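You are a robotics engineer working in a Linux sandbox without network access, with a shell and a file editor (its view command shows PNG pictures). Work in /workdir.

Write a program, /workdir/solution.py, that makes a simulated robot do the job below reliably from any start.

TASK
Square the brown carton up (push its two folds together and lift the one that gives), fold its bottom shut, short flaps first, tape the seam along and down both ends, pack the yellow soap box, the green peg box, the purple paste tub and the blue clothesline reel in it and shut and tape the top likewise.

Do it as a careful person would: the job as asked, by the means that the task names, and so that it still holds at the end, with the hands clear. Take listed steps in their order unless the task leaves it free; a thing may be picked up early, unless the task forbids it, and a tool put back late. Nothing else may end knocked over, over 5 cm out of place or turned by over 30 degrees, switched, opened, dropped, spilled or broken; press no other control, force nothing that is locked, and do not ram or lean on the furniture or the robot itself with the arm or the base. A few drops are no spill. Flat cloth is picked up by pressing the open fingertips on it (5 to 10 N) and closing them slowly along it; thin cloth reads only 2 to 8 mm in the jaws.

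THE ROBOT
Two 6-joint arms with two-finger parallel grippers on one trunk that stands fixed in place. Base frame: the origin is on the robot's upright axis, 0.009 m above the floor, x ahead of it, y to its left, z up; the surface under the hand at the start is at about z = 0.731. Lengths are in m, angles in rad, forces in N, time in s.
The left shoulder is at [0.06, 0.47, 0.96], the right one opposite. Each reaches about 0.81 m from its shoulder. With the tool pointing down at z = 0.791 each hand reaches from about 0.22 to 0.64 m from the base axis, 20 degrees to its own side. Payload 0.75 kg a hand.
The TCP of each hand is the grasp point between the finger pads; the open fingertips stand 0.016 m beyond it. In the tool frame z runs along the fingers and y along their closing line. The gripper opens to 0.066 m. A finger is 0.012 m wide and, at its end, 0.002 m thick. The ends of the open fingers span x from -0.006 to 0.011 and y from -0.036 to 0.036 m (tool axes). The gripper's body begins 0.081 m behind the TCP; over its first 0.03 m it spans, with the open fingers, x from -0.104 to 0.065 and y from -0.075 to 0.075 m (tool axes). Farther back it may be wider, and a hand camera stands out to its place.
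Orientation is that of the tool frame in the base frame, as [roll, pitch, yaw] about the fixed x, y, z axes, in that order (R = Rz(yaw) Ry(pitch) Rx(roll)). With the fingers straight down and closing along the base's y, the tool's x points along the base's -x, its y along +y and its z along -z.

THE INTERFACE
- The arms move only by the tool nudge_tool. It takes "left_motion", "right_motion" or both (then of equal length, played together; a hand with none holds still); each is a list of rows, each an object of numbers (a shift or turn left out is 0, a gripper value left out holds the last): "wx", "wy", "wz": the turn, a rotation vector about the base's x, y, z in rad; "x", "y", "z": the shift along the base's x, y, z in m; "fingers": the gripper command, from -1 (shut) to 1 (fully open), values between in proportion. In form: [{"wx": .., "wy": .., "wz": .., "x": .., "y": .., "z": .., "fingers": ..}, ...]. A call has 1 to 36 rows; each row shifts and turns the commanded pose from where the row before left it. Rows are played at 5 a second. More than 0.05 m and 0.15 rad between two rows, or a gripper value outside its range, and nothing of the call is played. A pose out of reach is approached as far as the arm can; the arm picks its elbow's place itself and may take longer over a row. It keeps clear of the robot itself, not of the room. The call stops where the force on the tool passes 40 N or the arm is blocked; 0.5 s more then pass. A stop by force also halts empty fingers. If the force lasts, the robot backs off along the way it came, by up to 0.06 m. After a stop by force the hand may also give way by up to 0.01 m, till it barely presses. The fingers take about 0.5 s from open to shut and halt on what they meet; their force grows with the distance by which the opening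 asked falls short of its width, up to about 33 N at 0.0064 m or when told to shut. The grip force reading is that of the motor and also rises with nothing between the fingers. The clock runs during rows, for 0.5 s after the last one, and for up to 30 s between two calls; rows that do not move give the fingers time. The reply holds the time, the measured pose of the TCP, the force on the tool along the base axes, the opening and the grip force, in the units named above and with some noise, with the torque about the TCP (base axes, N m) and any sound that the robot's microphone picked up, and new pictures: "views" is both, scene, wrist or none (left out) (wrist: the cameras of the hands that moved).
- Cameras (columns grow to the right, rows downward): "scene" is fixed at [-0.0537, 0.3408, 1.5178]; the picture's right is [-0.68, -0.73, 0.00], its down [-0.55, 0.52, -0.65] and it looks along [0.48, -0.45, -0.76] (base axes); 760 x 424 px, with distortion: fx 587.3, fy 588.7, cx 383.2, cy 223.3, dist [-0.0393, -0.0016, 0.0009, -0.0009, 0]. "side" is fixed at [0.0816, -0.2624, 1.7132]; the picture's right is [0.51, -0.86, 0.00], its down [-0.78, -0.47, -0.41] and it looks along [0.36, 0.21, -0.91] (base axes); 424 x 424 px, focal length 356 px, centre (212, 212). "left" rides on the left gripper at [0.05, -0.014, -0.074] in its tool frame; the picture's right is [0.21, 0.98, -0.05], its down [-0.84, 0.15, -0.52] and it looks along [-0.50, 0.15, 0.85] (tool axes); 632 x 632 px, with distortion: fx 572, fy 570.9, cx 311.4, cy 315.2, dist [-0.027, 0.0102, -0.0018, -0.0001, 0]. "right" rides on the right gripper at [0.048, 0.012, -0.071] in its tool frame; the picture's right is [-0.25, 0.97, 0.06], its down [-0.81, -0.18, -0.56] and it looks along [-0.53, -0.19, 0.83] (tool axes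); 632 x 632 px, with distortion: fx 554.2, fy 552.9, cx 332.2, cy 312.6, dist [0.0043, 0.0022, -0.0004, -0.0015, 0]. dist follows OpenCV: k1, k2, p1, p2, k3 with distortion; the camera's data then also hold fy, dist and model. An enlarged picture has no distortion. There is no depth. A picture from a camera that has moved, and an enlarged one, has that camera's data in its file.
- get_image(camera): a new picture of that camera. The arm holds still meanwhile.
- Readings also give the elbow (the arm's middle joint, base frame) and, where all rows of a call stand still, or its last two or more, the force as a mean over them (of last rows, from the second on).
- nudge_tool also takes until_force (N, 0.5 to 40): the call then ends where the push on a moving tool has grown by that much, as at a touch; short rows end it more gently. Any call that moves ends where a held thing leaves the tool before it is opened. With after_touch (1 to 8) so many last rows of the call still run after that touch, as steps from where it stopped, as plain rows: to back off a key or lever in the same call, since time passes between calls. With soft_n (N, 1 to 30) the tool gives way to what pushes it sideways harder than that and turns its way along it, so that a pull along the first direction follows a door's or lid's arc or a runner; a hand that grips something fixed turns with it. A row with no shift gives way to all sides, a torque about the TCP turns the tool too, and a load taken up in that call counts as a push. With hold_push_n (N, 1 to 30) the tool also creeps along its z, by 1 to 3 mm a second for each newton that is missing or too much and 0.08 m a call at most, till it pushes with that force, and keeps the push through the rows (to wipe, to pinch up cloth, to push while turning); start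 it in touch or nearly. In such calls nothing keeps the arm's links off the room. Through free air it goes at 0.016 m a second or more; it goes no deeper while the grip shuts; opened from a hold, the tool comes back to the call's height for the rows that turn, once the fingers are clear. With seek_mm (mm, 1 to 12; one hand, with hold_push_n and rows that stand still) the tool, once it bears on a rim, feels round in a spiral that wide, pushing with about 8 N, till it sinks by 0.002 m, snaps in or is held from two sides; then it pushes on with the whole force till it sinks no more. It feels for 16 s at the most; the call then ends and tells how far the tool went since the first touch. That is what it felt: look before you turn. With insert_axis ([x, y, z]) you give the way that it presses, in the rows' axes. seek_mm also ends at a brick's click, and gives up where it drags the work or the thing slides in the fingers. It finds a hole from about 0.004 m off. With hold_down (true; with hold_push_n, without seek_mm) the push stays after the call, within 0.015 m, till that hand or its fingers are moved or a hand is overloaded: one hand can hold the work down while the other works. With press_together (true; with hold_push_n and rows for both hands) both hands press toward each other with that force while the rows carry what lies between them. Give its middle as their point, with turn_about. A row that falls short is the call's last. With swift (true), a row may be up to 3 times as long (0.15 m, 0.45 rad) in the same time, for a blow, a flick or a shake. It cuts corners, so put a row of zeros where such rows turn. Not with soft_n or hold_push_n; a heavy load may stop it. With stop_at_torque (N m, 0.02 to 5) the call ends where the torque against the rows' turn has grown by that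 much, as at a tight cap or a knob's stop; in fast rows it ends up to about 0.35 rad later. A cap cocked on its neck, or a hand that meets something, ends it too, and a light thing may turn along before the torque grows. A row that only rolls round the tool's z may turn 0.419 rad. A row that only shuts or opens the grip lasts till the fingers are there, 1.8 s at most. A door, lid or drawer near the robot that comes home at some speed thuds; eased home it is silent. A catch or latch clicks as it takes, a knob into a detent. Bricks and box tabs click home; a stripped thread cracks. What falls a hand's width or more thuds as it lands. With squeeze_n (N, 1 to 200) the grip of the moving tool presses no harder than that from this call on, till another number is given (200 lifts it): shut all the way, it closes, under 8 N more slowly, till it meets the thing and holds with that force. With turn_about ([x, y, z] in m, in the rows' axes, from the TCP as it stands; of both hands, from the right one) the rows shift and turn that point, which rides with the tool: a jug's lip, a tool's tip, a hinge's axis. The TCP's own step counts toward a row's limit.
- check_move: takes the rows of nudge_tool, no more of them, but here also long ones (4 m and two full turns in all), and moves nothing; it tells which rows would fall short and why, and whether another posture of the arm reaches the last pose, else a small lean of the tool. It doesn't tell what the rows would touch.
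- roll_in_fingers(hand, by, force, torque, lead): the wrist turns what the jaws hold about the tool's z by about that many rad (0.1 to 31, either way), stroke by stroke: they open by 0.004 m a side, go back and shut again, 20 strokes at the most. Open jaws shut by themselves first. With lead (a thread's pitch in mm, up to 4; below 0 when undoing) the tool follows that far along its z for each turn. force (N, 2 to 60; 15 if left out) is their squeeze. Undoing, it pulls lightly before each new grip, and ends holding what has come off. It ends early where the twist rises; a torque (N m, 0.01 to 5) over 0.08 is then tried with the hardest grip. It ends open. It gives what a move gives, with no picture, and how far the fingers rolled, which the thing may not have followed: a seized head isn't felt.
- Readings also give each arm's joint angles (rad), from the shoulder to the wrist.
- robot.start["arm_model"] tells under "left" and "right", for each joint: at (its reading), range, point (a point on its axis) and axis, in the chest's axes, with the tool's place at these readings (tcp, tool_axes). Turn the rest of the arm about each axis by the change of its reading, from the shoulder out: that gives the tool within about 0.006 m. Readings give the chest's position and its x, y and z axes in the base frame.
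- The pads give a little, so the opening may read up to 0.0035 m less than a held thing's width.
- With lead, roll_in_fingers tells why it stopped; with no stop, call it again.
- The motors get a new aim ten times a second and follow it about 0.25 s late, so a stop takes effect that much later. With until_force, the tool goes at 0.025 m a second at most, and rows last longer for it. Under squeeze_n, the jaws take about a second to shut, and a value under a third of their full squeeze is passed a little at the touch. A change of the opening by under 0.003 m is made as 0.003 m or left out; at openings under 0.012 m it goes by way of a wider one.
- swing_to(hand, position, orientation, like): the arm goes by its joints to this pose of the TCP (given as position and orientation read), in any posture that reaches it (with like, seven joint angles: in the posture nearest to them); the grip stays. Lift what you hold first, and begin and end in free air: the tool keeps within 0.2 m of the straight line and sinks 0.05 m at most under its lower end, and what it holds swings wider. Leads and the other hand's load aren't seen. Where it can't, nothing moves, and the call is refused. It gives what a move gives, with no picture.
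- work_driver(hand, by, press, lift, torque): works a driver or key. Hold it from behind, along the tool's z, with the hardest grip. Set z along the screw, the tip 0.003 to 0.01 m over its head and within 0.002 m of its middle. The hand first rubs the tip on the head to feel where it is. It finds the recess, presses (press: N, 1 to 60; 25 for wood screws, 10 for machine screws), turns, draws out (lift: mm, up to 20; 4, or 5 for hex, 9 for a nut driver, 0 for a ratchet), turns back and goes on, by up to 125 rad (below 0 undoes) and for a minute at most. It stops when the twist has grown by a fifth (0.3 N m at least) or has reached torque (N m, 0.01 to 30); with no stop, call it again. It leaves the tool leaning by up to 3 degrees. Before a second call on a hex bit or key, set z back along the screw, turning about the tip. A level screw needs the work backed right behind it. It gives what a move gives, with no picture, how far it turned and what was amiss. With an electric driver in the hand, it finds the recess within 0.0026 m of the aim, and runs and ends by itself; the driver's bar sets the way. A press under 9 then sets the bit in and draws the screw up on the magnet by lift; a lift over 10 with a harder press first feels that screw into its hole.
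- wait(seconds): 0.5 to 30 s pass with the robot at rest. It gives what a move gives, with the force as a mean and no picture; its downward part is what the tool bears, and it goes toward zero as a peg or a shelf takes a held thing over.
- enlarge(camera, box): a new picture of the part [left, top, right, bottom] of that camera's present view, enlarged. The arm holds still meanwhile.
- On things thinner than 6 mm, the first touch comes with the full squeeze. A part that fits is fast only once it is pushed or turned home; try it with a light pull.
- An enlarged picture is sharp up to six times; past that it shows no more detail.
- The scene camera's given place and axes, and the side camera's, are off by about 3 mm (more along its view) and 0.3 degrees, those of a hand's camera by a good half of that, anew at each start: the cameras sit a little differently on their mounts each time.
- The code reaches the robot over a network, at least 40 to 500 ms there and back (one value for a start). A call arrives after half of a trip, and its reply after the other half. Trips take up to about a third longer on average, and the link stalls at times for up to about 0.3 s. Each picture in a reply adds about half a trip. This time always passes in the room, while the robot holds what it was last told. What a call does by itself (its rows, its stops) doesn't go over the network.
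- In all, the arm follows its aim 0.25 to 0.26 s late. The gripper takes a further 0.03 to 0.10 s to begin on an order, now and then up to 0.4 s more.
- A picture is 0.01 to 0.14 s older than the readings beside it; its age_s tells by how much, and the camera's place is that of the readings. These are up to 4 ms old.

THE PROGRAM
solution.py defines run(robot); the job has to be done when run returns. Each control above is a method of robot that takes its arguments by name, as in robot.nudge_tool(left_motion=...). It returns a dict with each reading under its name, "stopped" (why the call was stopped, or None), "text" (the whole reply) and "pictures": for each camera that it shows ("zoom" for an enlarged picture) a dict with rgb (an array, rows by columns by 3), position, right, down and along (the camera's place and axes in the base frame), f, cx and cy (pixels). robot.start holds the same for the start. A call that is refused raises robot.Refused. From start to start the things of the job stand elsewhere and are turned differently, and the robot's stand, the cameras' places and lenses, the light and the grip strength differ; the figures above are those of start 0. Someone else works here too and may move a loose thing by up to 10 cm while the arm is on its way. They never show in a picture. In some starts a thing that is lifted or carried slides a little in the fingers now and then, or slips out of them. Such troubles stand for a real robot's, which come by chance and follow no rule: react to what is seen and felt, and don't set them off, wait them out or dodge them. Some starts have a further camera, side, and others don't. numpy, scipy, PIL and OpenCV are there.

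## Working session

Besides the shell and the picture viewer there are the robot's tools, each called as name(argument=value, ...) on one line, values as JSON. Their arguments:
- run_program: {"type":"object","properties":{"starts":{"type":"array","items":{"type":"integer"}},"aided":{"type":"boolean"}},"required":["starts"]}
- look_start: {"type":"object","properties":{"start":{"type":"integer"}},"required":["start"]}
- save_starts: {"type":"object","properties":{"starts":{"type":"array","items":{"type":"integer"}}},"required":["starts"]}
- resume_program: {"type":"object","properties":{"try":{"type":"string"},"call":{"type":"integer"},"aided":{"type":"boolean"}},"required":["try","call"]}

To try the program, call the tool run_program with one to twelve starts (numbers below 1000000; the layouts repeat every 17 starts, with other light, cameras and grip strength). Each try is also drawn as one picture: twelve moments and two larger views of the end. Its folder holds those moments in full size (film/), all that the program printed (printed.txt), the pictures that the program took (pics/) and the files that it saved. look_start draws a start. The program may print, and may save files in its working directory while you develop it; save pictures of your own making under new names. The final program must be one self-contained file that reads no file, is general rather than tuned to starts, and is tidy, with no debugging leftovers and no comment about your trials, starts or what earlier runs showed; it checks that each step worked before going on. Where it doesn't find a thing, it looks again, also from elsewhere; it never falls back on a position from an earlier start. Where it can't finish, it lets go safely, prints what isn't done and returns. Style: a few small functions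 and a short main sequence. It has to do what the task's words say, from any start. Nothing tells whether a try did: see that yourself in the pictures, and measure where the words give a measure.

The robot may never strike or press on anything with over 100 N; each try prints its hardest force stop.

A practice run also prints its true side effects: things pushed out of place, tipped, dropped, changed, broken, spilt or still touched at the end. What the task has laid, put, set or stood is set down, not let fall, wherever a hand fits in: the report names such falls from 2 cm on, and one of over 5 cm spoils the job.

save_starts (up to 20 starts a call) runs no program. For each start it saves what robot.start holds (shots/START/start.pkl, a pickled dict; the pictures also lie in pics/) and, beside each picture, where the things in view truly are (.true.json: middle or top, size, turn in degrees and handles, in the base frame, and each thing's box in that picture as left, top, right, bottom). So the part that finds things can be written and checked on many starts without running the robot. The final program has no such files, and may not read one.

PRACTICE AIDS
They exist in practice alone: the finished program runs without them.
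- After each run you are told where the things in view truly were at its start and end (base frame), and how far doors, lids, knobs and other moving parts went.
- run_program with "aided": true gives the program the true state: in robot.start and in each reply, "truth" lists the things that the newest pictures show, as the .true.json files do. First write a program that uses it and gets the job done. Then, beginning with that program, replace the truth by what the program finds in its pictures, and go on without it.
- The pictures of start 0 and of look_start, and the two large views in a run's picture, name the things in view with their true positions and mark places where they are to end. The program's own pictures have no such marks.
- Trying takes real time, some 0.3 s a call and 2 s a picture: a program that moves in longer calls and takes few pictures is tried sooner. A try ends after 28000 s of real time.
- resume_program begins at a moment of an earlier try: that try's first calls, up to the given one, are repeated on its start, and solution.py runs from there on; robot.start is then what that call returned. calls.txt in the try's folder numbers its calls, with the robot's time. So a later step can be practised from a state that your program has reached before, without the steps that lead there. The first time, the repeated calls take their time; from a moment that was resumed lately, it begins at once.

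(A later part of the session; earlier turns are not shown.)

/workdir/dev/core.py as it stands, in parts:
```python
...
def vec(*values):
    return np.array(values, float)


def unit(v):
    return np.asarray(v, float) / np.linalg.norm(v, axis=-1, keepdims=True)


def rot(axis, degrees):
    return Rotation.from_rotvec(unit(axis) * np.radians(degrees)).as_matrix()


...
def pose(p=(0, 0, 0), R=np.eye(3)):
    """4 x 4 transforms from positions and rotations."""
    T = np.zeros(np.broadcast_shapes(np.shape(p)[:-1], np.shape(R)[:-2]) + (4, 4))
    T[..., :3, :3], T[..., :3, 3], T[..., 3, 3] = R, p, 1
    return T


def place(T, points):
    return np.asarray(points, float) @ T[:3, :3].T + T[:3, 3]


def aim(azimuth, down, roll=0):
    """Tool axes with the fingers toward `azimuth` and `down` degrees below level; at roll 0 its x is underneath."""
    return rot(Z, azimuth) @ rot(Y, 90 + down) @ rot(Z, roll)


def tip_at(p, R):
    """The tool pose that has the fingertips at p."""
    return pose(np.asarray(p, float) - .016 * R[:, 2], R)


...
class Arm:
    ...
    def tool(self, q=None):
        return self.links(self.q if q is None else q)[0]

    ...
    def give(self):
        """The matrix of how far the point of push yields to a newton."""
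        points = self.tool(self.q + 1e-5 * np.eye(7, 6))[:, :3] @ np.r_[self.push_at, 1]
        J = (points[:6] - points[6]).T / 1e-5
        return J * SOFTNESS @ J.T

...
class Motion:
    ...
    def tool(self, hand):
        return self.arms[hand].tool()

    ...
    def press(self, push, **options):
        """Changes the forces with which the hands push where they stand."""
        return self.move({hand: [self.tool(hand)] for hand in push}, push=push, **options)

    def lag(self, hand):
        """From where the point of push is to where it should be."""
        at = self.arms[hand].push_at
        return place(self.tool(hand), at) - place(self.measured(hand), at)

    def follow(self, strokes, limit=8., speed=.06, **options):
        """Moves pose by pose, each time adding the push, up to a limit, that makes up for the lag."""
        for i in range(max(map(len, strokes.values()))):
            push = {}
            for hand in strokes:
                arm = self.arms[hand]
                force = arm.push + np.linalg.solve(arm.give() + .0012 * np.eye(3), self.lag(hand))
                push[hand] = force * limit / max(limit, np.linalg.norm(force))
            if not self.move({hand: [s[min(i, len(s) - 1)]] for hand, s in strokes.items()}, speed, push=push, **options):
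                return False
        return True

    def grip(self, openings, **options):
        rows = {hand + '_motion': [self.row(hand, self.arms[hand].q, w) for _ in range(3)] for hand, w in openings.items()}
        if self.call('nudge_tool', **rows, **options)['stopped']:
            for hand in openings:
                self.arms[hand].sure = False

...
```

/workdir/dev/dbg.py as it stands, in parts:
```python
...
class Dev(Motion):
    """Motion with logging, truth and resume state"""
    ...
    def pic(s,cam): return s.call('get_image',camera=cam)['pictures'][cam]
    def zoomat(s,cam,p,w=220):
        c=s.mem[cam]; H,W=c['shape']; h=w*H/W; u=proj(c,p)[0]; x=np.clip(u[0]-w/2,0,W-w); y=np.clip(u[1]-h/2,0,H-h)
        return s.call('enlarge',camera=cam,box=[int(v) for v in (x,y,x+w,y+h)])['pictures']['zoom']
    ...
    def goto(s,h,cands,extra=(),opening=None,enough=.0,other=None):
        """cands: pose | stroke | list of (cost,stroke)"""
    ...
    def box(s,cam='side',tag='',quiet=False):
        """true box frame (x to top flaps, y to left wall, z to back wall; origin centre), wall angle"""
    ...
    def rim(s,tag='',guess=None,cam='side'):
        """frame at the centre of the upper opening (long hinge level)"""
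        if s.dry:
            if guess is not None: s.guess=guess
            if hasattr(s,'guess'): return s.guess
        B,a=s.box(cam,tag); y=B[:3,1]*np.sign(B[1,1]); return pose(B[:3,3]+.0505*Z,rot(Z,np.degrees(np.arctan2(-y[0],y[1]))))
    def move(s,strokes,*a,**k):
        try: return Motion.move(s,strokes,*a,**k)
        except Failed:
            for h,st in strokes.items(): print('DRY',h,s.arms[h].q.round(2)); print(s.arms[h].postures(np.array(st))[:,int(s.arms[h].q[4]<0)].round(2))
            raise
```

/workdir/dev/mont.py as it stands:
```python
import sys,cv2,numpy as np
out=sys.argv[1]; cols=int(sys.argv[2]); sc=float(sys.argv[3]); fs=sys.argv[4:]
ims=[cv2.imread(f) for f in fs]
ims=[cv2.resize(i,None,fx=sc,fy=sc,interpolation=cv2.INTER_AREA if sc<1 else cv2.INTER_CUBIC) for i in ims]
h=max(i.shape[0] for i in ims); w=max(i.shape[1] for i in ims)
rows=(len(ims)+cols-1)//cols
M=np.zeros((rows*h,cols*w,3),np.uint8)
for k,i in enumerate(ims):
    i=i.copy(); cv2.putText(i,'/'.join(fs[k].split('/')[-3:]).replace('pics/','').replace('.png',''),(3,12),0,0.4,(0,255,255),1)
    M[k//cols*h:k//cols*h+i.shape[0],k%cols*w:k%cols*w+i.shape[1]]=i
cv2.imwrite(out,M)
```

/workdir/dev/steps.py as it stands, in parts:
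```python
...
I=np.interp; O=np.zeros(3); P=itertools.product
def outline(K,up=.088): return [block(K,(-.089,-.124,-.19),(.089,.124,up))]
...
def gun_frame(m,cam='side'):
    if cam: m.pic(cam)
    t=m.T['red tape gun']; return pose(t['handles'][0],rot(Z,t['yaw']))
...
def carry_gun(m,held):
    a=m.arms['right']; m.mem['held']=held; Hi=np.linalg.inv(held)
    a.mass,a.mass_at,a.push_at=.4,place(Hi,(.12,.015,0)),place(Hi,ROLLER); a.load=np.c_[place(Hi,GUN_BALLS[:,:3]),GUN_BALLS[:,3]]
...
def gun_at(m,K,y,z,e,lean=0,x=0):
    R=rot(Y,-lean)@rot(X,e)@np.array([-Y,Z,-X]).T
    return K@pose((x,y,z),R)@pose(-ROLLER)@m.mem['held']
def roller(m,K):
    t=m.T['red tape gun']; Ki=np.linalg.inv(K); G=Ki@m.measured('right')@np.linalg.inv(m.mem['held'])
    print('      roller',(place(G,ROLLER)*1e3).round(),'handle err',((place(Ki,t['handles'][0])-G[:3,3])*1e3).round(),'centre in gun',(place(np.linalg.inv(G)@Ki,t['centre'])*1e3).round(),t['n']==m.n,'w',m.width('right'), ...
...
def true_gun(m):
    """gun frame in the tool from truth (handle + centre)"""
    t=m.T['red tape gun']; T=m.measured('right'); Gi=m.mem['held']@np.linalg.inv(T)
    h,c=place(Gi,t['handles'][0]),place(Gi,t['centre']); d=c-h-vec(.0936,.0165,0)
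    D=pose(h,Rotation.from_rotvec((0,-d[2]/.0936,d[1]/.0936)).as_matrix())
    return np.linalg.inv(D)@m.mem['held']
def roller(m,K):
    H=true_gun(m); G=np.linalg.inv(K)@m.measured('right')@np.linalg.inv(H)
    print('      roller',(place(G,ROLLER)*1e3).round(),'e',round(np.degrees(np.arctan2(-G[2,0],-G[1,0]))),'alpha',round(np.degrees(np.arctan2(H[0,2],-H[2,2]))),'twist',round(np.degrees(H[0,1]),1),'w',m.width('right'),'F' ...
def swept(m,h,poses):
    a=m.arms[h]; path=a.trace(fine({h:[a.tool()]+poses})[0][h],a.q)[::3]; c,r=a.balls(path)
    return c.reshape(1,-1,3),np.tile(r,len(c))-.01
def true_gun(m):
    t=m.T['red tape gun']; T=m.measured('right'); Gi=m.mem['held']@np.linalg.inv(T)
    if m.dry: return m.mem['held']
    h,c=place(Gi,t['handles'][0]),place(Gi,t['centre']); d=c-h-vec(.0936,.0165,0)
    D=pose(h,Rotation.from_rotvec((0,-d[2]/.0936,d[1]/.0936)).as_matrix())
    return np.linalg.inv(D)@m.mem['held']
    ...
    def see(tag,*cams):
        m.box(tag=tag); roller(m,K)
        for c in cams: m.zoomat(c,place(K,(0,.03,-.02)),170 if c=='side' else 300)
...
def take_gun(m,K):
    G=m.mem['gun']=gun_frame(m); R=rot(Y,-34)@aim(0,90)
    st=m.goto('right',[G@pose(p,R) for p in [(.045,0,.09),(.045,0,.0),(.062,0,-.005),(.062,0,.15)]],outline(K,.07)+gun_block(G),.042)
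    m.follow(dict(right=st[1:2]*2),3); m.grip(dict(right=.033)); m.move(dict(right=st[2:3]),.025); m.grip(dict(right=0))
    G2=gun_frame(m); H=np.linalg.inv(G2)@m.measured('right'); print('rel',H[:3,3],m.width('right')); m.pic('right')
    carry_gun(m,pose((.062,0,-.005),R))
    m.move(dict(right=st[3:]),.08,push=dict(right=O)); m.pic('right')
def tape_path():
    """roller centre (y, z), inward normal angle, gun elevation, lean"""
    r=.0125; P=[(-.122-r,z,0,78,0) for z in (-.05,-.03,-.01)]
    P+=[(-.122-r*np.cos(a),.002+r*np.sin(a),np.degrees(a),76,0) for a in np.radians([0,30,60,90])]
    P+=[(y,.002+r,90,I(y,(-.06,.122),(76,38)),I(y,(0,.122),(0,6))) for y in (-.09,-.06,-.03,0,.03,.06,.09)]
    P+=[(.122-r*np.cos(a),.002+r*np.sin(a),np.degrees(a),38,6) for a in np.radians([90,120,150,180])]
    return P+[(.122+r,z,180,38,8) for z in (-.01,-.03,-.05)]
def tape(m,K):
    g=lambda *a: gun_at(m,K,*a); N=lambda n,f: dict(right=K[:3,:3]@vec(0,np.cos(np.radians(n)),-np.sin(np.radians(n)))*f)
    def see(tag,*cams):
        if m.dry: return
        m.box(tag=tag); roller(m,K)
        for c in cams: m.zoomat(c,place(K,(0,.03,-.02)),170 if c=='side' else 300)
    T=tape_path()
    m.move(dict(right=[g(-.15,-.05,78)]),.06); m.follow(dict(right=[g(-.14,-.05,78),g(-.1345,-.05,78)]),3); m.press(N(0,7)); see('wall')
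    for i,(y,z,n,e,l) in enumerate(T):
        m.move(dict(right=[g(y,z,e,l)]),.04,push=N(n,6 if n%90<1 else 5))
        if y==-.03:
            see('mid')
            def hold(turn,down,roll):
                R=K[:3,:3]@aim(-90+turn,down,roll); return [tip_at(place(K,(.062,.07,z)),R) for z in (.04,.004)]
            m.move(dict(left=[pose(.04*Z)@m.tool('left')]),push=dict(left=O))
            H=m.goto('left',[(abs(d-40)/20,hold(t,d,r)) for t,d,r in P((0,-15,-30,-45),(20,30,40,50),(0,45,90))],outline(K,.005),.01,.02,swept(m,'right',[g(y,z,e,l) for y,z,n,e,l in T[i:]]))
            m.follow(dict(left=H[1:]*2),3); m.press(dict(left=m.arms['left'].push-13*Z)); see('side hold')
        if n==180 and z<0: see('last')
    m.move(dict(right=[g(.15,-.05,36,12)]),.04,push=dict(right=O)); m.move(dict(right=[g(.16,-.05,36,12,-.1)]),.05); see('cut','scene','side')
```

resume_program(try="053_start5", call=160, aided=true)

```text
start 5: the program ran to its end; ended at 622 s after 72 calls; force stops 0; side effects: parcel back bottom is still touched; parcel gun is still touched; picture: runs/055_start5/film.png
truly, at the start (base frame, m): brown carton middle [0.429, -0.085, 0.744], turned -92.0 degrees; yellow soap box middle [0.455, 0.213, 0.772], turned 85.0 degrees; brown carton inside top [0.385, -0.084, 0.831], turned -92.0 degrees; green peg box middle [0.558, 0.206, 0.774], turned -37.0 degrees; purple paste tub middle [0.629, 0.265, 0.774], turned 51.0 degrees; blue clothesline reel middle [0.656, 0.163, 0.774], turned 21.0 degrees; goods board middle [0.553, 0.207, 0.749], turned -85.0 degrees; brown carton left bottom flap middle [0.341, -0.047, 0.751], turned to 0.0 degrees (shut 90.0, open 0.0); brown carton front bottom flap middle [0.336, -0.082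, 0.744], turned to 0.0 degrees (shut 90.0, open 0.0); brown carton back bottom flap middle [0.329, -0.252, 0.754], turned to 0.0 degrees (shut 90.0, open 0.0); brown carton left wall middle [0.431, -0.05, 0.751], turned to 2.0 degrees (shut 90.0, open 0.0); brown carton right bottom flap middle [0.332, -0.287, 0.747], turned to -0.0 degrees (shut 90.0, open 0.0); brown carton back wall middle [0.423, -0.255, 0.754], turned to 178.0 degrees (shut 90.0, open 0.0); brown carton left top flap middle [0.52, -0.054, 0.751], turned to 0.0 degrees (shut 90.0, open 0.0); brown carton front top flap middle [0.523, -0.089, 0.744], turned to 0.0 degrees (shut 90.0, open 0.0); brown carton back top flap middle [0.517, -0.259, 0.754], turned to 0.0 degrees (shut 90.0, open 0.0)
truly, at the end (base frame, m): brown carton middle [0.31, -0.173, 0.879], turned -65.0 degrees; yellow soap box middle [0.455, 0.213, 0.772], turned 85.0 degrees; brown carton inside top [0.388, -0.136, 0.923], turned -65.0 degrees; green peg box middle [0.558, 0.206, 0.774], turned -37.0 degrees; purple paste tub middle [0.629, 0.265, 0.774], turned 51.0 degrees; blue clothesline reel middle [0.656, 0.163, 0.774], turned 21.0 degrees; red tape gun middle [0.161, 0.021, 1.003], turned -56.0 degrees; brown carton left bottom flap middle [0.355, -0.068, 0.923], turned to 93.8 degrees (shut 90.0, open 0.0); brown carton back bottom flap middle [0.43, -0.123, 0.929], turned to 90.4 degrees (shut 90.0, open 0.0); brown carton left wall middle [0.338, -0.028, 0.879], turned to 87.8 degrees (shut 90.0, open 0.0); brown carton back wall middle [0.47, -0.104, 0.879], turned to 92.2 degrees (shut 90.0, open 0.0); brown carton front bottom flap middle [0.349, -0.154, 0.929], turned to 90.3 degrees (shut 90.0, open 0.0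); brown carton right bottom flap middle [0.425, -0.209, 0.922], turned to 94.4 degrees (shut 90.0, open 0.0); brown carton left top flap middle [0.338, -0.028, 0.789], turned to -0.0 degrees (shut 90.0, open 0.0); brown carton back top flap middle [0.466, -0.106, 0.785], turned to 4.8 degrees (shut 90.0, open 0.0); brown carton right wall middle [0.442, -0.249, 0.879], turned to 87.8 degrees (shut 90.0, open 0.0)
truly, parts that move: brown carton left bottom flap turns from 90 (shut) to 0 (open) degrees: 0 at the start, 0 to 93.8 on the way, 93.8 at the end; brown carton front bottom flap turns from 90 (shut) to 0 (open) degrees: 0 at the start, 0 to 90.4 on the way, 90.3 at the end; brown carton back bottom flap turns from 90 (shut) to 0 (open) degrees: 0 at the start, 0 to 90.4 on the way, 90.4 at the end; brown carton left wall turns from 90 (shut) to 0 (open) degrees: 2 at the start, 2 to 87.8 on the way, 87.8 at the end; brown carton right bottom flap turns from 90 (shut) to 0 (open) degrees: -0 at the start, -0 to 94.4 on the way, 94.4 at the end; brown carton back wall turns from 90 (shut) to 0 (open) degrees: 178 at the start, 92.2 to 178 on the way, 92.2 at the end; brown carton left top flap turns from 90 (shut) to 0 (open) degrees: 0 at the start, 0 to 0 on the way, -0 at the end; brown carton front top flap turns from 90 (shut) to 0 (open) degrees: 0 at the start, -2.8 to 1.4 on the way, -2.8 at the end
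   161 free a 87.7 [ 383 -141  879] yaw25 tilt0 B: f47 b47 l94 r94 T: f1 b0 r0 | l[ 33 142  53] P[0 0 0] r[ -24 -144   51] P[0 0 0]
rel [ 0.0645  0.0038 -0.0037] 0.0218
   178 gun there a 87.7 [ 383 -141  879] yaw25 tilt0 B: f47 b47 l94 r94 T: f1 b0 | l[ 33 142  53] P[0 0 0] r[  16 -164  201] P[0 0 0]
      roller [  -2. -168.   29.] e 78 alpha 35 twist -0.1 w 0.0218 F [ 1. -1. -8.]
   189 held a 87.7 [ 383 -141  879] yaw25 tilt0 B: f90 b90 l94 r94 T: f1 b0 | l[-0 68 10] P[  0   0 -10] r[  16 -164  201] P[0 0 0]
   195 wall a 87.7 [ 383 -141  879] yaw25 tilt0 B: f90 b90 l94 r94 T: f1 b0 | l[-0 68 10] P[  0   0 -10] r[  16 -130  116] P[0 7 0]
      roller [  -4. -137.  -56.] e 77 alpha 35 twist 2.2 w 0.0224 F [-3. -5. -7.]
[197] heard: rip
[198] heard: rip
[199] heard: rip
[205] heard: rip, rip
   206 mid a 87.8 [ 384 -141  879] yaw25 tilt0 B: f90 b90 l94 r94 T: f1 b1 | l[-1 68 10] P[  0   0 -10] r[ 16  -7 180] P[ 0  0 -6]
      roller [ -4. -60.  15.] e 62 alpha 34 twist 7.2 w 0.0238 F [-4. -5. -0.]
   213 side hold a 87.8 [ 384 -141  879] yaw25 tilt0 B: f90 b90 l94 r94 T: f1 b1 | l[58 68 10] P[  0  -1 -15] r[ 17  -7 180] P[ 0  0 -6]
      roller [ -2. -60.  15.] e 62 alpha 35 twist 7.4 w 0.0238 F [-2. -3. -0.]
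[214] heard: rip
[215] heard: rip
[219] heard: snap
[222] heard: rip
   223 last a 87.8 [ 384 -141  879] yaw25 tilt0 B: f90 b90 l94 r94 T: f1 b1 | l[58 68 10] P[  0  -1 -15] r[  9 225 129] P[ 0 -6  0]
      roller [ 2. 93. 16.] e 29 alpha 34 twist 5.3 w 0.0232 F [ 5. 10.  5.]
   225 last a 87.8 [ 384 -141  879] yaw25 tilt0 B: f90 b90 l94 r94 T: f1 b1 | l[58 68 10] P[  0  -1 -15] r[  9 224 116] P[ 0 -6  0]
      roller [ 3. 85. 15.] e 25 alpha 34 twist 9.5 w 0.0246 F [2. 4. 6.]
[226] heard: rip
   227 last a 87.8 [ 384 -141  879] yaw25 tilt0 B: f90 b90 l94 r94 T: f1 b1 | l[58 68 10] P[  0  -1 -15] r[  9 225 102] P[ 0 -6  0]
      roller [ 5. 78. 15.] e 19 alpha 34 twist 14.2 w 0.0263 F [-0. -1.  8.]
[228] heard: rip
[229] heard: snap
   230 cut a 87.8 [ 390 -139  879] yaw25 tilt0 B: f90 b90 l94 r94 T: f-3 b5 | l[52 68 10] P[  0  -1 -15] r[-118  274   82] P[0 0 0]
      roller [-108.  164.  -52.] e 39 alpha 33 twist -2.5 w 0.0224 F [ 0.  4. -4.]
```

```bash
cd /workdir; python3 - <<'E'
s=open('dev/steps.py').read()
s=s.replace("[(.045,0,.09),(.045,0,.0),(.062,0,-.005),(.062,0,.15)]","[(.046,0,.09),(.046,0,.0),(.046,0,-.005),(.046,0,.15)]").replace("pose((.062,0,-.005),R)","pose((.046,0,-.005),R)")
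s=s.replace("I(y,(-.06,.122),(76,38)),I(y,(0,.122),(0,6)))","I(y,(-.122,-.03),(78,90)),0)").replace("np.degrees(a),38,6) for","np.degrees(a),90-(np.degrees(a)-90)*52/90,(np.degrees(a)-90)/15) for").replace("np.degrees(a),76,0)","np.degrees(a),78,0)")
s=s.replace("if n==180 and z<0: see('last')","if n>90 or y==.09 or i in(2,4,6): m.pic('side'); print(m.n,end=''); roller(m,K)")
open('dev/steps.py','w').write(s)
E
dev/d 5 053 160 | head -40
```

```text
   goto right cand [0] cost 6.72 [-0.02 -0.02  2.48  2.36 -0.12 -2.23] [-0.02 -0.19  2.4   2.89 -0.35 -2.77] gap 0.01
   goto right cand [0] cost 1.42 [ 0.53 -0.29  1.88  2.79 -0.61  0.17] [ 1.57  0.88  0.82  1.8  -1.57  0.78] gap 0.116
   goto left cand [2] cost 0.83 [-1.06  0.36  1.39 -0.12  0.53  0.15] [-1.06  0.45  1.56 -0.23  0.26  0.27] gap 0.154
   goto left cand [42] cost 0.06 [-0.73  0.75  0.92 -0.86  1.21  1.4 ] [-0.73  0.78  1.   -0.89  1.15  1.48] gap 0.025
```

resume_program(try="053_start5", call=160, aided=true)

```text
start 5: the program ran to its end; ended at 624 s after 80 calls; force stops 0; side effects: parcel back bottom is still touched; parcel gun is still touched; picture: runs/056_start5/film.png
truly, at the start (base frame, m): brown carton middle [0.429, -0.085, 0.744], turned -92.0 degrees; yellow soap box middle [0.455, 0.213, 0.772], turned 85.0 degrees; brown carton inside top [0.385, -0.084, 0.831], turned -92.0 degrees; green peg box middle [0.558, 0.206, 0.774], turned -37.0 degrees; purple paste tub middle [0.629, 0.265, 0.774], turned 51.0 degrees; blue clothesline reel middle [0.656, 0.163, 0.774], turned 21.0 degrees; goods board middle [0.553, 0.207, 0.749], turned -85.0 degrees; brown carton left bottom flap middle [0.341, -0.047, 0.751], turned to 0.0 degrees (shut 90.0,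 open 0.0); brown carton front bottom flap middle [0.336, -0.082, 0.744], turned to 0.0 degrees (shut 90.0, open 0.0); brown carton back bottom flap middle [0.329, -0.252, 0.754], turned to 0.0 degrees (shut 90.0, open 0.0); brown carton left wall middle [0.431, -0.05, 0.751], turned to 2.0 degrees (shut 90.0, open 0.0); brown carton right bottom flap middle [0.332, -0.287, 0.747], turned to -0.0 degrees (shut 90.0, open 0.0); brown carton back wall middle [0.423, -0.255, 0.754], turned to 178.0 degrees (shut 90.0, open 0.0); brown carton left top flap middle [0.52, -0.054, 0.751], turned to 0.0 degrees (shut 90.0, open 0.0); brown carton front top flap middle [0.523, -0.089, 0.744], turned to 0.0 degrees (shut 90.0, open 0.0); brown carton back top flap middle [0.517, -0.259, 0.754], turned to 0.0 degrees (shut 90.0, open 0.0)
truly, at the end (base frame, m): brown carton middle [0.214, 0.021, 0.875], turned -76.0 degrees; yellow soap box middle [0.455, 0.213, 0.772], turned 85.0 degrees; brown carton inside top [0.298, 0.042, 0.92], turned -76.0 degrees; green peg box middle [0.558, 0.206, 0.774], turned -37.0 degrees; purple paste tub middle [0.629, 0.265, 0.774], turned 51.0 degrees; blue clothesline reel middle [0.656, 0.163, 0.774], turned 21.0 degrees; brown carton right bottom flap middle [0.32, -0.037, 0.919], turned to 94.0 degrees (shut 90.0, open 0.0); red tape gun middle [0.232, -0.009, 1.024], turned -47.0 degrees; brown carton front bottom flap middle [0.246, 0.029, 0.953], turned to 50.1 degrees (shut 90.0, open 0.0); brown carton right wall middle [0.329, -0.079, 0.875], turned to 87.9 degrees (shut 90.0, open 0.0); brown carton back bottom flap middle [0.342, 0.047, 0.925], turned to 90.3 degrees (shut 90.0, open 0.0); brown carton back wall middle [0.384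, 0.057, 0.875], turned to 92.1 degrees (shut 90.0, open 0.0); brown carton left bottom flap middle [0.278, 0.115, 0.919], turned to 93.6 degrees (shut 90.0, open 0.0); brown carton right top flap middle [0.329, -0.082, 0.785], turned to -4.3 degrees (shut 90.0, open 0.0); brown carton back top flap middle [0.397, 0.061, 0.783], turned to -18.7 degrees (shut 90.0, open 0.0); brown carton left wall middle [0.269, 0.157, 0.875], turned to 87.9 degrees (shut 90.0, open 0.0)
truly, parts that move: brown carton left bottom flap turns from 90 (shut) to 0 (open) degrees: 0 at the start, 0 to 93.8 on the way, 93.6 at the end; brown carton front bottom flap turns from 90 (shut) to 0 (open) degrees: 0 at the start, 0 to 90.4 on the way, 50.1 at the end; brown carton back bottom flap turns from 90 (shut) to 0 (open) degrees: 0 at the start, 0 to 90.4 on the way, 90.3 at the end; brown carton left wall turns from 90 (shut) to 0 (open) degrees: 2 at the start, 2 to 88.5 on the way, 87.9 at the end; brown carton right bottom flap turns from 90 (shut) to 0 (open) degrees: -0 at the start, -0 to 94.4 on the way, 94 at the end; brown carton back wall turns from 90 (shut) to 0 (open) degrees: 178 at the start, 91.5 to 178 on the way, 92.1 at the end; brown carton left top flap turns from 90 (shut) to 0 (open) degrees: 0 at the start, 0 to 0 on the way, 0 at the end; brown carton front top flap turns from 90 (shut) to 0 (open) degrees: 0 at the start, 0 to 1.4 on the way, 1.2 at the end
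   161 free a 87.7 [ 383 -141  879] yaw25 tilt0 B: f47 b47 l94 r94 T: f1 b0 r0 | l[ 33 142  53] P[0 0 0] r[ -24 -144   51] P[0 0 0]
rel [ 0.0426  0.004  -0.0056] 0.0218
   178 gun there a 87.7 [ 383 -141  879] yaw25 tilt0 B: f47 b47 l94 r94 T: f1 b0 | l[ 33 142  53] P[0 0 0] r[  17 -161  218] P[0 0 0]
      roller [   3. -172.   27.] e 77 alpha 36 twist 1.0 w 0.0216 F [ 1. -1. -8.]
   189 held a 87.7 [ 383 -141  879] yaw25 tilt0 B: f90 b90 l94 r94 T: f1 b0 | l[-0 67 10] P[  0   0 -10] r[  17 -159  219] P[0 0 0]
   195 wall a 87.7 [ 383 -141  879] yaw25 tilt0 B: f90 b90 l94 r94 T: f1 b0 | l[-0 67 11] P[  0   0 -10] r[  16 -124  132] P[0 7 0]
      roller [  -1. -137.  -59.] e 76 alpha 36 twist 2.8 w 0.0218 F [-4. -6. -5.]
[198] heard: rip
199      roller [   3. -139.  -15.] e 75 alpha 36 twist 3.8 w 0.0218 F [ 0. -3. -9.]
202      roller [   1. -135.    2.] e 76 alpha 36 twist 3.4 w 0.0221 F [ 0. -3. -7.]
205      roller [  -3. -136.    1.] e 76 alpha 36 twist 2.3 w 0.0218 F [-4. -3. -6.]
   209 mid a 87.7 [ 380 -134  885] yaw25 tilt3 B: f90 b90 l94 r94 T: f1 b0 | l[-0 59  7] P[  0   0 -10] r[ 20 -98 180] P[ 0  0 -6]
      roller [  -3. -124.   -6.] e 71 alpha 35 twist 13.7 w 0.0258 F [-4. -9. -5.]
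[211] stopped in row 2 (left hand): the held thing left the tool
   217 side hold a 88.4 [364 -59 879] yaw29 tilt0 B: f53 b90 l94 r94 T: b1 r0 | l[ 40 -17  11] P[  0   0 -16] r[ -11 -149  181] P[ 0  0 -6]
      roller [  8. -55. -15.] e 84 alpha 41 twist 4.9 w 0.0221 F [-2. -1. -4.]
222      roller [  9. -13. -22.] e 72 alpha 40 twist 13.4 w 0.0255 F [ -5. -12.  -5.]
225      roller [13. 26.  5.] e 55 alpha 40 twist 13.4 w 0.0255 F [ -5. -12.  -5.]
227      roller [10. 52. 12.] e 43 alpha 39 twist 9.2 w 0.0235 F [ -5. -13.  -5.]
229      roller [21. 53. 17.] e 28 alpha 42 twist 6.8 w 0.0224 F [ -6. -18.  -5.]
231      roller [27. 51. 17.] e 25 alpha 43 twist 7.5 w 0.0227 F [7. 6. 2.]
233      roller [28. 49. 15.] e 22 alpha 43 twist 10.1 w 0.0241 F [5. 5. 7.]
235      roller [27. 48. 13.] e 19 alpha 43 twist 12.3 w 0.0255 F [ 0. -3. 10.]
   238 cut a 87.9 [299  39 875] yaw14 tilt0 B: f50 b90 l94 r94 T: b-19 r-4 | l[  80 -118   10] P[  0   0 -16] r[-77  29 105] P[0 0 0]
      roller [-27.  75.   6.] e 19 alpha 51 twist 8.7 w 0.0263 F [11. -3.  8.]
```

```bash
cd /workdir
cat > solution.py <<'E'
import sys; sys.path.insert(0,'/workdir/dev')
from steps import *
def run(robot):
    m=Dev(robot,('056',189))
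    K=m.rim('free',guess=pose((.383,-.141,.9295),rot(Z,25)))
    g=lambda *a: gun_at(m,K,*a); N=lambda y,z: dict(right=K[:3,:3]@vec(0,y,z))
    def see(tag):
        m.pic('side'); print(m.n,tag,end=''); roller(m,K)
    carry_gun(m,true_gun(m))
    for y in (-.1,-.075,-.03):
        m.move(dict(right=[g(y,.03,90)])); m.follow(dict(right=[g(y,.02,90),g(y,.0145,90)]),3); base=m.arms['right'].push.copy()
        if y==-.1: see('at'); print(base)
        for f in (1,2,3,4,5,6):
            m.press(dict(right=base-f*Z))
            if y==-.1: see(f)
            if 'rip' in m.reply['text']: print('   rip at',f)
        m.move(dict(right=[g(y,.03,90)]),push=dict(right=O))
    m.move(dict(right=[g(.0,.05,80)])); m.pic('left'); m.zoomat('side',place(K,(0,-.04,0)),90)
    m.move(dict(right=[g(-.03,.12,80),g(-.2,.1,70)])); m.zoomat('side',place(K,(0,-.04,0)),90); m.zoomat('scene',place(K,(0,-.04,0)),200)
E
dev/d 5 056 189 | head
```

```text
[ 0.4755  0.0678 -2.9613]
```

resume_program(try="056_start5", call=189, aided=true)

```text
start 5: the program crashed; ended at 564 s after 1 calls; force stops 0; side effects: parcel back bottom is still touched; parcel front bottom is still touched; parcel gun is still touched; picture: runs/057_start5/film.png
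truly, at the start (base frame, m): brown carton middle [0.429, -0.085, 0.744], turned -92.0 degrees; yellow soap box middle [0.455, 0.213, 0.772], turned 85.0 degrees; brown carton inside top [0.385, -0.084, 0.831], turned -92.0 degrees; green peg box middle [0.558, 0.206, 0.774], turned -37.0 degrees; purple paste tub middle [0.629, 0.265, 0.774], turned 51.0 degrees; blue clothesline reel middle [0.656, 0.163, 0.774], turned 21.0 degrees; goods board middle [0.553, 0.207, 0.749], turned -85.0 degrees; brown carton left bottom flap middle [0.341, -0.047, 0.751], turned to 0.0 degrees (shut 90.0, open 0.0); brown carton front bottom flap middle [0.336, -0.082, 0.744], turned to 0.0 degrees (shut 90.0, open 0.0); brown carton back bottom flap middle [0.329, -0.252, 0.754], turned to 0.0 degrees (shut 90.0, open 0.0); brown carton left wall middle [0.431, -0.05, 0.751], turned to 2.0 degrees (shut 90.0, open 0.0); brown carton right bottom flap middle [0.332, -0.287, 0.747], turned to -0.0 degrees (shut 90.0, open 0.0); brown carton back wall middle [0.423, -0.255, 0.754], turned to 178.0 degrees (shut 90.0, open 0.0); brown carton left top flap middle [0.52, -0.054, 0.751], turned to 0.0 degrees (shut 90.0, open 0.0); brown carton front top flap middle [0.523, -0.089, 0.744], turned to 0.0 degrees (shut 90.0, open 0.0); brown carton back top flap middle [0.517, -0.259, 0.754], turned to 0.0 degrees (shut 90.0, open 0.0)
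truly, at the end (base frame, m): brown carton middle [0.303, -0.175, 0.879], turned -65.0 degrees; yellow soap box middle [0.455, 0.213, 0.772], turned 85.0 degrees; brown carton inside top [0.382, -0.138, 0.923], turned -65.0 degrees; green peg box middle [0.558, 0.206, 0.774], turned -37.0 degrees; purple paste tub middle [0.629, 0.265, 0.774], turned 51.0 degrees; blue clothesline reel middle [0.656, 0.163, 0.774], turned 21.0 degrees; brown carton left bottom flap middle [0.348, -0.07, 0.923], turned to 93.8 degrees (shut 90.0, open 0.0); brown carton left wall middle [0.332, -0.031, 0.879], turned to 87.7 degrees (shut 90.0, open 0.0); red tape gun middle [0.458, -0.314, 1.105], turned -52.0 degrees; brown carton front bottom flap middle [0.342, -0.157, 0.929], turned to 90.4 degrees (shut 90.0, open 0.0); brown carton back bottom flap middle [0.424, -0.125, 0.929], turned to 90.4 degrees (shut 90.0, open 0.0); brown carton back wall middle [0.463, -0.107, 0.879], turned to 92.3 degrees (shut 90.0, open 0.0); brown carton right bottom flap middle [0.418, -0.212, 0.922], turned to 94.4 degrees (shut 90.0, open 0.0); brown carton front top flap middle [0.304, -0.175, 0.785], turned to 1.3 degrees (shut 90.0, open 0.0); brown carton back top flap middle [0.463, -0.107, 0.785], turned to 0.3 degrees (shut 90.0, open 0.0); brown carton right wall middle [0.435, -0.251, 0.879], turned to 87.7 degrees (shut 90.0, open 0.0)
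truly, parts that move: brown carton left bottom flap turns from 90 (shut) to 0 (open) degrees: 0 at the start, 0 to 93.8 on the way, 93.8 at the end; brown carton front bottom flap turns from 90 (shut) to 0 (open) degrees: 0 at the start, 0 to 90.4 on the way, 90.4 at the end; brown carton back bottom flap turns from 90 (shut) to 0 (open) degrees: 0 at the start, 0 to 90.4 on the way, 90.4 at the end; brown carton left wall turns from 90 (shut) to 0 (open) degrees: 2 at the start, 2 to 87.7 on the way, 87.7 at the end; brown carton right bottom flap turns from 90 (shut) to 0 (open) degrees: -0 at the start, -0 to 94.4 on the way, 94.4 at the end; brown carton back wall turns from 90 (shut) to 0 (open) degrees: 178 at the start, 92.3 to 178 on the way, 92.3 at the end; brown carton left top flap turns from 90 (shut) to 0 (open) degrees: 0 at the start, 0 to 0 on the way, 0 at the end; brown carton front top flap turns from 90 (shut) to 0 (open) degrees: 0 at the start, 0 to 1.4 on the way, 1.3 at the end
   190 free a 87.7 [ 383 -141  879] yaw25 tilt0 B: f90 b90 l94 r94 T: f1 b0 | l[-0 67 11] P[  0   0 -10] r[  17 -159  219] P[0 0 0]
DRY right [ 0.53 -0.29  1.87  2.8  -0.6   0.16]
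[[ 0.54 -0.25  1.79  3.03 -0.66  0.16]]
Traceback (most recent call last):
  File "solution.py", line 11, in run
    m.move(dict(right=[g(y,.03,90)])); m.follow(dict(right=[g(y,.02,90),g(y,.0145,90)]),3); base=m.arms['right'].push.copy()
    ~~~~~~^^^^^^^^^^^^^^^^^^^^^^^^^^^
  File "/workdir/dev/dbg.py", line 110, in move
    try: return Motion.move(s,strokes,*a,**k)
                ~~~~~~~~~~~^^^^^^^^^^^^^^^^^^
  File "/workdir/dev/core.py", line 296, in move
    raise Failed('a pose is out of reach')
core.Failed: a pose is out of reach
```

```bash
cd /workdir; sed -i 's/,90)/,84)/g' solution.py
```

```text
(no output)
```

resume_program(try="056_start5", call=189, aided=true)

```text
start 5: the program ran to its end; ended at 602 s after 44 calls; force stops 0; side effects: parcel back bottom is still touched; parcel front bottom is still touched; parcel gun is still touched; picture: runs/058_start5/film.png
truly, at the start (base frame, m): brown carton middle [0.429, -0.085, 0.744], turned -92.0 degrees; yellow soap box middle [0.455, 0.213, 0.772], turned 85.0 degrees; brown carton inside top [0.385, -0.084, 0.831], turned -92.0 degrees; green peg box middle [0.558, 0.206, 0.774], turned -37.0 degrees; purple paste tub middle [0.629, 0.265, 0.774], turned 51.0 degrees; blue clothesline reel middle [0.656, 0.163, 0.774], turned 21.0 degrees; goods board middle [0.553, 0.207, 0.749], turned -85.0 degrees; brown carton left bottom flap middle [0.341, -0.047, 0.751], turned to 0.0 degrees (shut 90.0, open 0.0); brown carton front bottom flap middle [0.336, -0.082, 0.744], turned to 0.0 degrees (shut 90.0, open 0.0); brown carton back bottom flap middle [0.329, -0.252, 0.754], turned to 0.0 degrees (shut 90.0, open 0.0); brown carton left wall middle [0.431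, -0.05, 0.751], turned to 2.0 degrees (shut 90.0, open 0.0); brown carton right bottom flap middle [0.332, -0.287, 0.747], turned to -0.0 degrees (shut 90.0, open 0.0); brown carton back wall middle [0.423, -0.255, 0.754], turned to 178.0 degrees (shut 90.0, open 0.0); brown carton left top flap middle [0.52, -0.054, 0.751], turned to 0.0 degrees (shut 90.0, open 0.0); brown carton front top flap middle [0.523, -0.089, 0.744], turned to 0.0 degrees (shut 90.0, open 0.0); brown carton back top flap middle [0.517, -0.259, 0.754], turned to 0.0 degrees (shut 90.0, open 0.0)
truly, at the end (base frame, m): brown carton middle [0.303, -0.175, 0.879], turned -65.0 degrees; yellow soap box middle [0.455, 0.213, 0.772], turned 85.0 degrees; brown carton inside top [0.382, -0.138, 0.923], turned -65.0 degrees; green peg box middle [0.558, 0.206, 0.774], turned -37.0 degrees; purple paste tub middle [0.629, 0.265, 0.774], turned 51.0 degrees; blue clothesline reel middle [0.656, 0.163, 0.774], turned 21.0 degrees; brown carton left bottom flap middle [0.348, -0.07, 0.923], turned to 93.8 degrees (shut 90.0, open 0.0); brown carton left wall middle [0.331, -0.031, 0.879], turned to 87.7 degrees (shut 90.0, open 0.0); red tape gun middle [0.466, -0.32, 1.184], turned -63.0 degrees; brown carton front bottom flap middle [0.342, -0.157, 0.929], turned to 90.4 degrees (shut 90.0, open 0.0); brown carton back bottom flap middle [0.424, -0.126, 0.929], turned to 90.4 degrees (shut 90.0, open 0.0); brown carton back wall middle [0.463, -0.107, 0.879], turned to 92.3 degrees (shut 90.0, open 0.0); brown carton right bottom flap middle [0.418, -0.212, 0.922], turned to 94.4 degrees (shut 90.0, open 0.0); brown carton front top flap middle [0.304, -0.175, 0.785], turned to 1.4 degrees (shut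 90.0, open 0.0); brown carton back top flap middle [0.463, -0.107, 0.785], turned to 0.1 degrees (shut 90.0, open 0.0); brown carton right wall middle [0.435, -0.251, 0.879], turned to 87.7 degrees (shut 90.0, open 0.0)
truly, parts that move: brown carton left bottom flap turns from 90 (shut) to 0 (open) degrees: 0 at the start, 0 to 93.8 on the way, 93.8 at the end; brown carton front bottom flap turns from 90 (shut) to 0 (open) degrees: 0 at the start, 0 to 90.4 on the way, 90.4 at the end; brown carton back bottom flap turns from 90 (shut) to 0 (open) degrees: 0 at the start, 0 to 90.4 on the way, 90.4 at the end; brown carton left wall turns from 90 (shut) to 0 (open) degrees: 2 at the start, 2 to 87.7 on the way, 87.7 at the end; brown carton right bottom flap turns from 90 (shut) to 0 (open) degrees: -0 at the start, -0 to 94.4 on the way, 94.4 at the end; brown carton back wall turns from 90 (shut) to 0 (open) degrees: 178 at the start, 92.3 to 178 on the way, 92.3 at the end; brown carton left top flap turns from 90 (shut) to 0 (open) degrees: 0 at the start, 0 to 0 on the way, 0 at the end; brown carton front top flap turns from 90 (shut) to 0 (open) degrees: 0 at the start, 0 to 1.6 on the way, 1.4 at the end
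   190 free a 87.7 [ 383 -141  879] yaw25 tilt0 B: f90 b90 l94 r94 T: f1 b0 | l[-0 67 11] P[  0   0 -10] r[  17 -159  219] P[0 0 0]
194 at      roller [  1. -98.  17.] e 84 alpha 36 twist 0.9 w 0.0216 F [ 1. -0. -0.]
[ 0.0621 -0.1576 -2.3639]
196 1      roller [  2. -98.  14.] e 84 alpha 36 twist 0.9 w 0.0216 F [ 0. -1. -2.]
   rip at 1
[197] heard: rip
198 2      roller [  0. -99.  14.] e 84 alpha 35 twist 1.1 w 0.0216 F [2. 0. 2.]
   rip at 2
200 3      roller [  1. -97.  14.] e 84 alpha 36 twist 0.6 w 0.0216 F [-0.  0.  2.]
   rip at 3
[201] heard: rip
202 4      roller [  0. -99.  14.] e 84 alpha 35 twist 1.3 w 0.0216 F [-1. -1.  3.]
   rip at 4
204 5      roller [  1. -97.  14.] e 84 alpha 36 twist 0.7 w 0.0216 F [-1. -0.  4.]
   rip at 5
206 6      roller [  1. -97.  14.] e 84 alpha 36 twist 0.5 w 0.0216 F [-1. -1.  5.]
   rip at 6
   rip at 1
   rip at 2
[213] heard: rip
   rip at 3
   rip at 4
   rip at 5
   rip at 6
   rip at 1
[222] heard: rip
   rip at 2
   rip at 3
   rip at 4
   rip at 5
   rip at 6
[231] heard: snap
```

```bash
cd /workdir; dev/m 2 0.8 '*left.png' '*zoom.png' 2>&1; python3 dev/mont.py pics/a.png 2 0.8 $(ls runs/058*/pics/2*left.png runs/058*/pics/*zoom.png)
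```

```text
(no output)
```

View /workdir/pics/a.png

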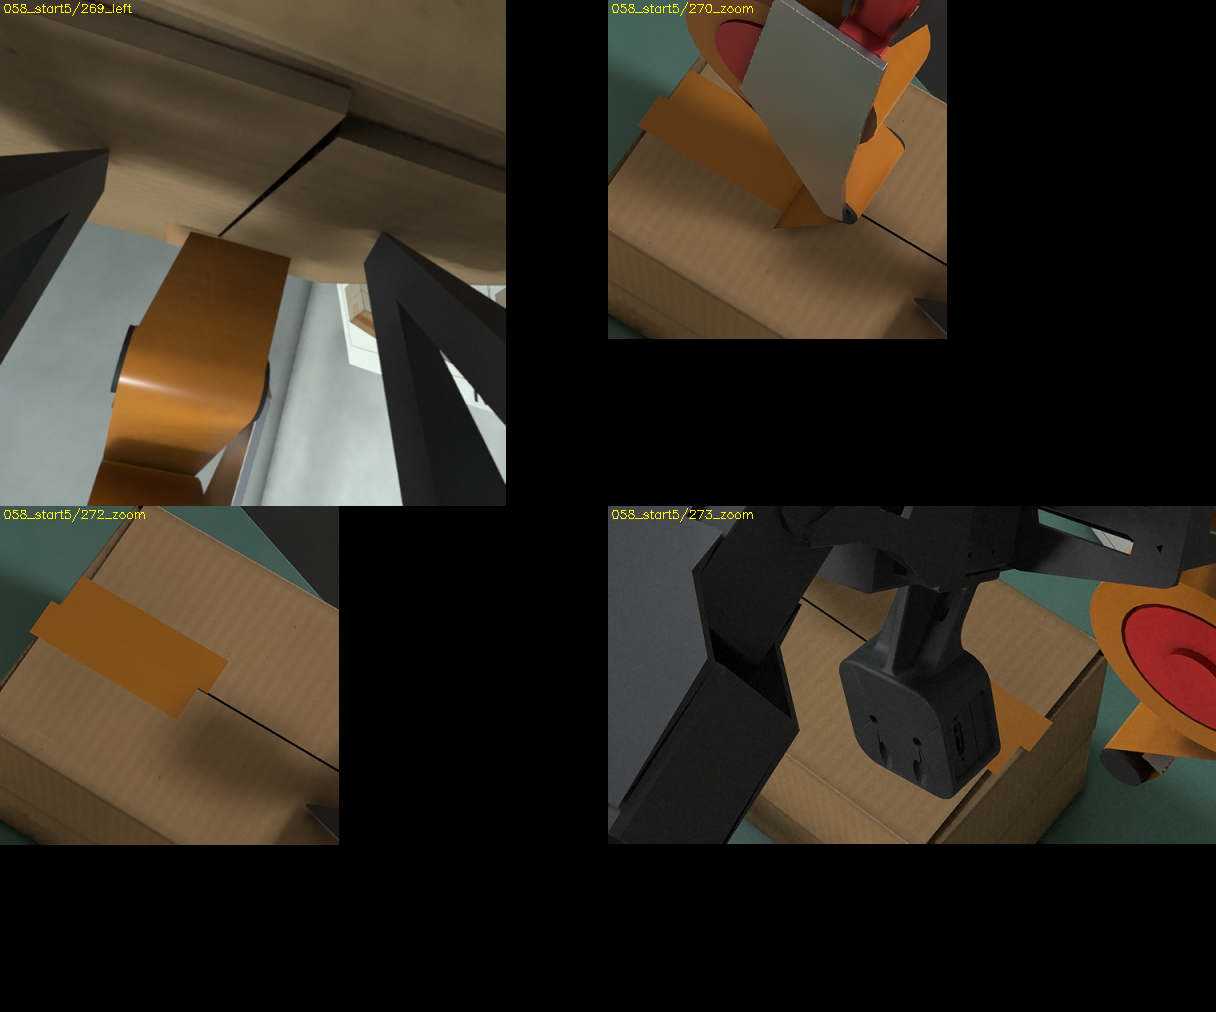

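```bash
cd /workdir
python3 - <<'E'
s=open('dev/core.py').read()
a=s.index("    def follow("); b=s.index("    def grip(")
s=s[:a]+'''    def follow(self, strokes, limit=8., speed=.06, bear=np.zeros(3), **options):
        """Moves pose by pose with the force `bear`, and across it with the push, up to a limit, that makes up for the lag."""
        across = np.eye(3) - np.outer(bear, bear) / max(bear @ bear, 1e-9)
        for i in range(max(map(len, strokes.values()))):
            push = {}
            for hand in strokes:
                arm = self.arms[hand]
                force = across @ (arm.push + np.linalg.solve(arm.give() + .0012 * np.eye(3), across @ self.lag(hand)))
                push[hand] = bear + force * limit / max(limit, np.linalg.norm(force))
            if not self.move({hand: [s[min(i, len(s) - 1)]] for hand, s in strokes.items()}, speed, push=push, **options):
                return False
        return True

'''+s[b:]
open('dev/core.py','w').write(s)
E
cat >> dev/steps.py <<'E'
FACES=[(9*Y,[(-.1345,z,80,0) for z in (-.034,-.02,-.006)]),
       (-6*Z,[(y,.0145,I(y,(-.11,-.05),(80,86)),0) for y in np.linspace(-.11,.11,6)]),
       (-6*Y,[(.1345,z,34,8) for z in (-.01,-.03,-.05)])]
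def tape(m,K):
    g=lambda *a: gun_at(m,K,*a); Rk=K[:3,:3]
    def see(tag):
        if m.dry: return
        m.pic('side'); print(m.n,tag,end=''); roller(m,K)
    def roll(f,pts):
        off=lambda d,T: pose(-d*Rk@unit(f))@T; T=[g(*p) for p in pts]
        m.move(dict(right=[off(.012,T[0])]),.08); m.follow(dict(right=[off(.006,T[0]),T[0]]),2)
        m.follow(dict(right=T[:1]),3,.04,Rk@f); see('start'); m.follow(dict(right=T[1:]),3,.04,Rk@f); see('end')
        m.move(dict(right=[off(.012,T[-1])]),.05,push=dict(right=O))
    roll(*FACES[0]); m.move(dict(right=[g(-.145,.027,80)])); roll(*FACES[1]); m.box(tag='top')
    m.move(dict(right=[g(.15,.027,34,8)])); roll(*FACES[2]); m.box(tag='last')
E
python3 - <<'E'
s=open('/workdir/dev/steps.py').read()
a=s.rindex("    def roll(f,pts):")
s=s[:a]+'''    def roll(f,pts,mid=None):
        off=lambda d,T: pose(-d*Rk@unit(f))@T; T=[g(*p) for p in pts]
        m.move(dict(right=[off(.012,T[0])]),.08); m.follow(dict(right=[off(.006,T[0]),T[0]]),2)
        m.follow(dict(right=T[:1]),3,.04,Rk@f); see('start'); m.follow(dict(right=T[1:3]),3,.04,Rk@f)
        if mid: mid(); m.follow(dict(right=T[3:]),3,.04,Rk@f)
        see('end'); m.move(dict(right=[off(.012,T[-1])]),.05,push=dict(right=O))
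    def aside():
        def hold(turn,down,roll):
            R=Rk@aim(-90+turn,down,roll); return [tip_at(place(K,(.062,.07,z)),R) for z in (.04,.004)]
        m.move(dict(left=[pose(.04*Z)@m.tool('left')]),push=dict(left=O))
        H=m.goto('left',[(abs(d-40)/20,hold(t,d,r)) for t,d,r in P((0,-15,-30,-45),(20,30,40,50),(0,45,90))],outline(K,.005),.01,.02,swept(m,'right',[g(*p) for p in FACES[1][1][3:]+[(.15,.027,34,8)]+FACES[2][1]]))
        m.follow(dict(left=H[1:]),3); m.follow(dict(left=H[1:]),2,bear=-12*Z); m.box(tag='side hold')
    roll(*FACES[0]); m.move(dict(right=[g(-.145,.027,80)])); roll(*FACES[1],aside); m.box(tag='top')
    m.move(dict(right=[g(.15,.027,50,12)])); roll(*FACES[2]); m.box(tag='last')
    for y,z,e in [(.15,-.065,50),(.156,-.075,65),(.158,-.08,80),(.16,-.08,95),(.16,-.08,110),(.18,-.02,90),(.18,.06,80)]:
        m.move(dict(right=[g(y,z,e,4)]),.08)
        if 'snap' in m.reply['text']: print('cut at',y,z,e)
def put_gun(m,K):
    G=m.mem['gun']; H=m.mem['held']
    st=m.goto('right',[pose(z*Z)@G@H for z in (.08,.012,.005,-.002)],outline(K,.005))
    m.move(dict(right=st[1:2]),.06); m.follow(dict(right=st[2:]),2,.03)
    a=m.arms['right']; m.press(dict(right=-4*Z)); a.mass,a.push,a.push_at,a.load=0.,O,.016*Z,np.zeros((0,4))
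    m.grip(dict(right=.042)); m.move(dict(right=[pose(G[:3,:3]@vec(-.01,0,.1))@m.tool('right')])); print(G[:3,3],gun_frame(m)[:3,3])
'''
s=s.replace("(.1345,z,34,8)","(.1345,z,37,8)").replace("[(.15,.027,34,8)]","[(.15,.027,50,12)]")
open('/workdir/dev/steps.py','w').write(s)
E
cat > solution.py <<'E'
import sys; sys.path.insert(0,'/workdir/dev')
from steps import *
def run(robot):
    m=Dev(robot,('056',189))
    K=m.rim('free',guess=pose((.383,-.141,.9295),rot(Z,25)))
    carry_gun(m,pose((.044,0,-.005),rot(Y,-35.5)@aim(0,90)))
    tape(m,K)
    m.move(dict(left=[pose((0,0,.05))@m.tool('left'),pose((0,.15,.1))@m.tool('left')]),push=dict(left=O))
    put_gun(m,K)
    for c in ('scene','side'): m.zoomat(c,place(K,(0,.0,-.03)),150 if c=='side' else 280)
E
dev/d 5 056 189 | head -20
```

```text
   goto left cand [42] cost 0.06 [-0.73  0.75  0.92 -0.86  1.21  1.4 ] [-0.73  0.78  1.   -0.89  1.15  1.48] gap 0.026
DRY right [ 1.57  0.67  0.85  1.84 -1.55  0.8 ]
[[1.58 1.02 0.43 1.8   nan 0.51]]
  File "/workdir/dev/dry.py", line 37, in <module>
    runpy.run_path('/workdir/solution.py')['run'](Fake(int(sys.argv[1]),sys.argv[2:] or None))
  File "/workdir/solution.py", line 7, in run
    raise Failed('a pose is out of reach')
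core.Failed: a pose is out of reach
```

```bash
cd /workdir; sed -i 's/(.1345,z,37,8)/(.1345,z,38,13)/; s/g(y,z,e,4)/g(y,z,e,I(e,(40,80),(13,0)))/' dev/steps.py; dev/d 5 056 189 | head -20
```

```text
   goto left cand [42] cost 0.06 [-0.73  0.75  0.92 -0.86  1.21  1.4 ] [-0.73  0.78  1.   -0.89  1.15  1.48] gap 0.026
   goto right cand [0] cost 6.5 [-0.01  0.03  2.52  1.33 -0.1  -1.19] [-0.01  0.37  2.53  0.25 -0.38 -0.1 ] gap -0.007
[ 0.367 -0.486  0.771] [ 0.439 -0.283  1.192]
```

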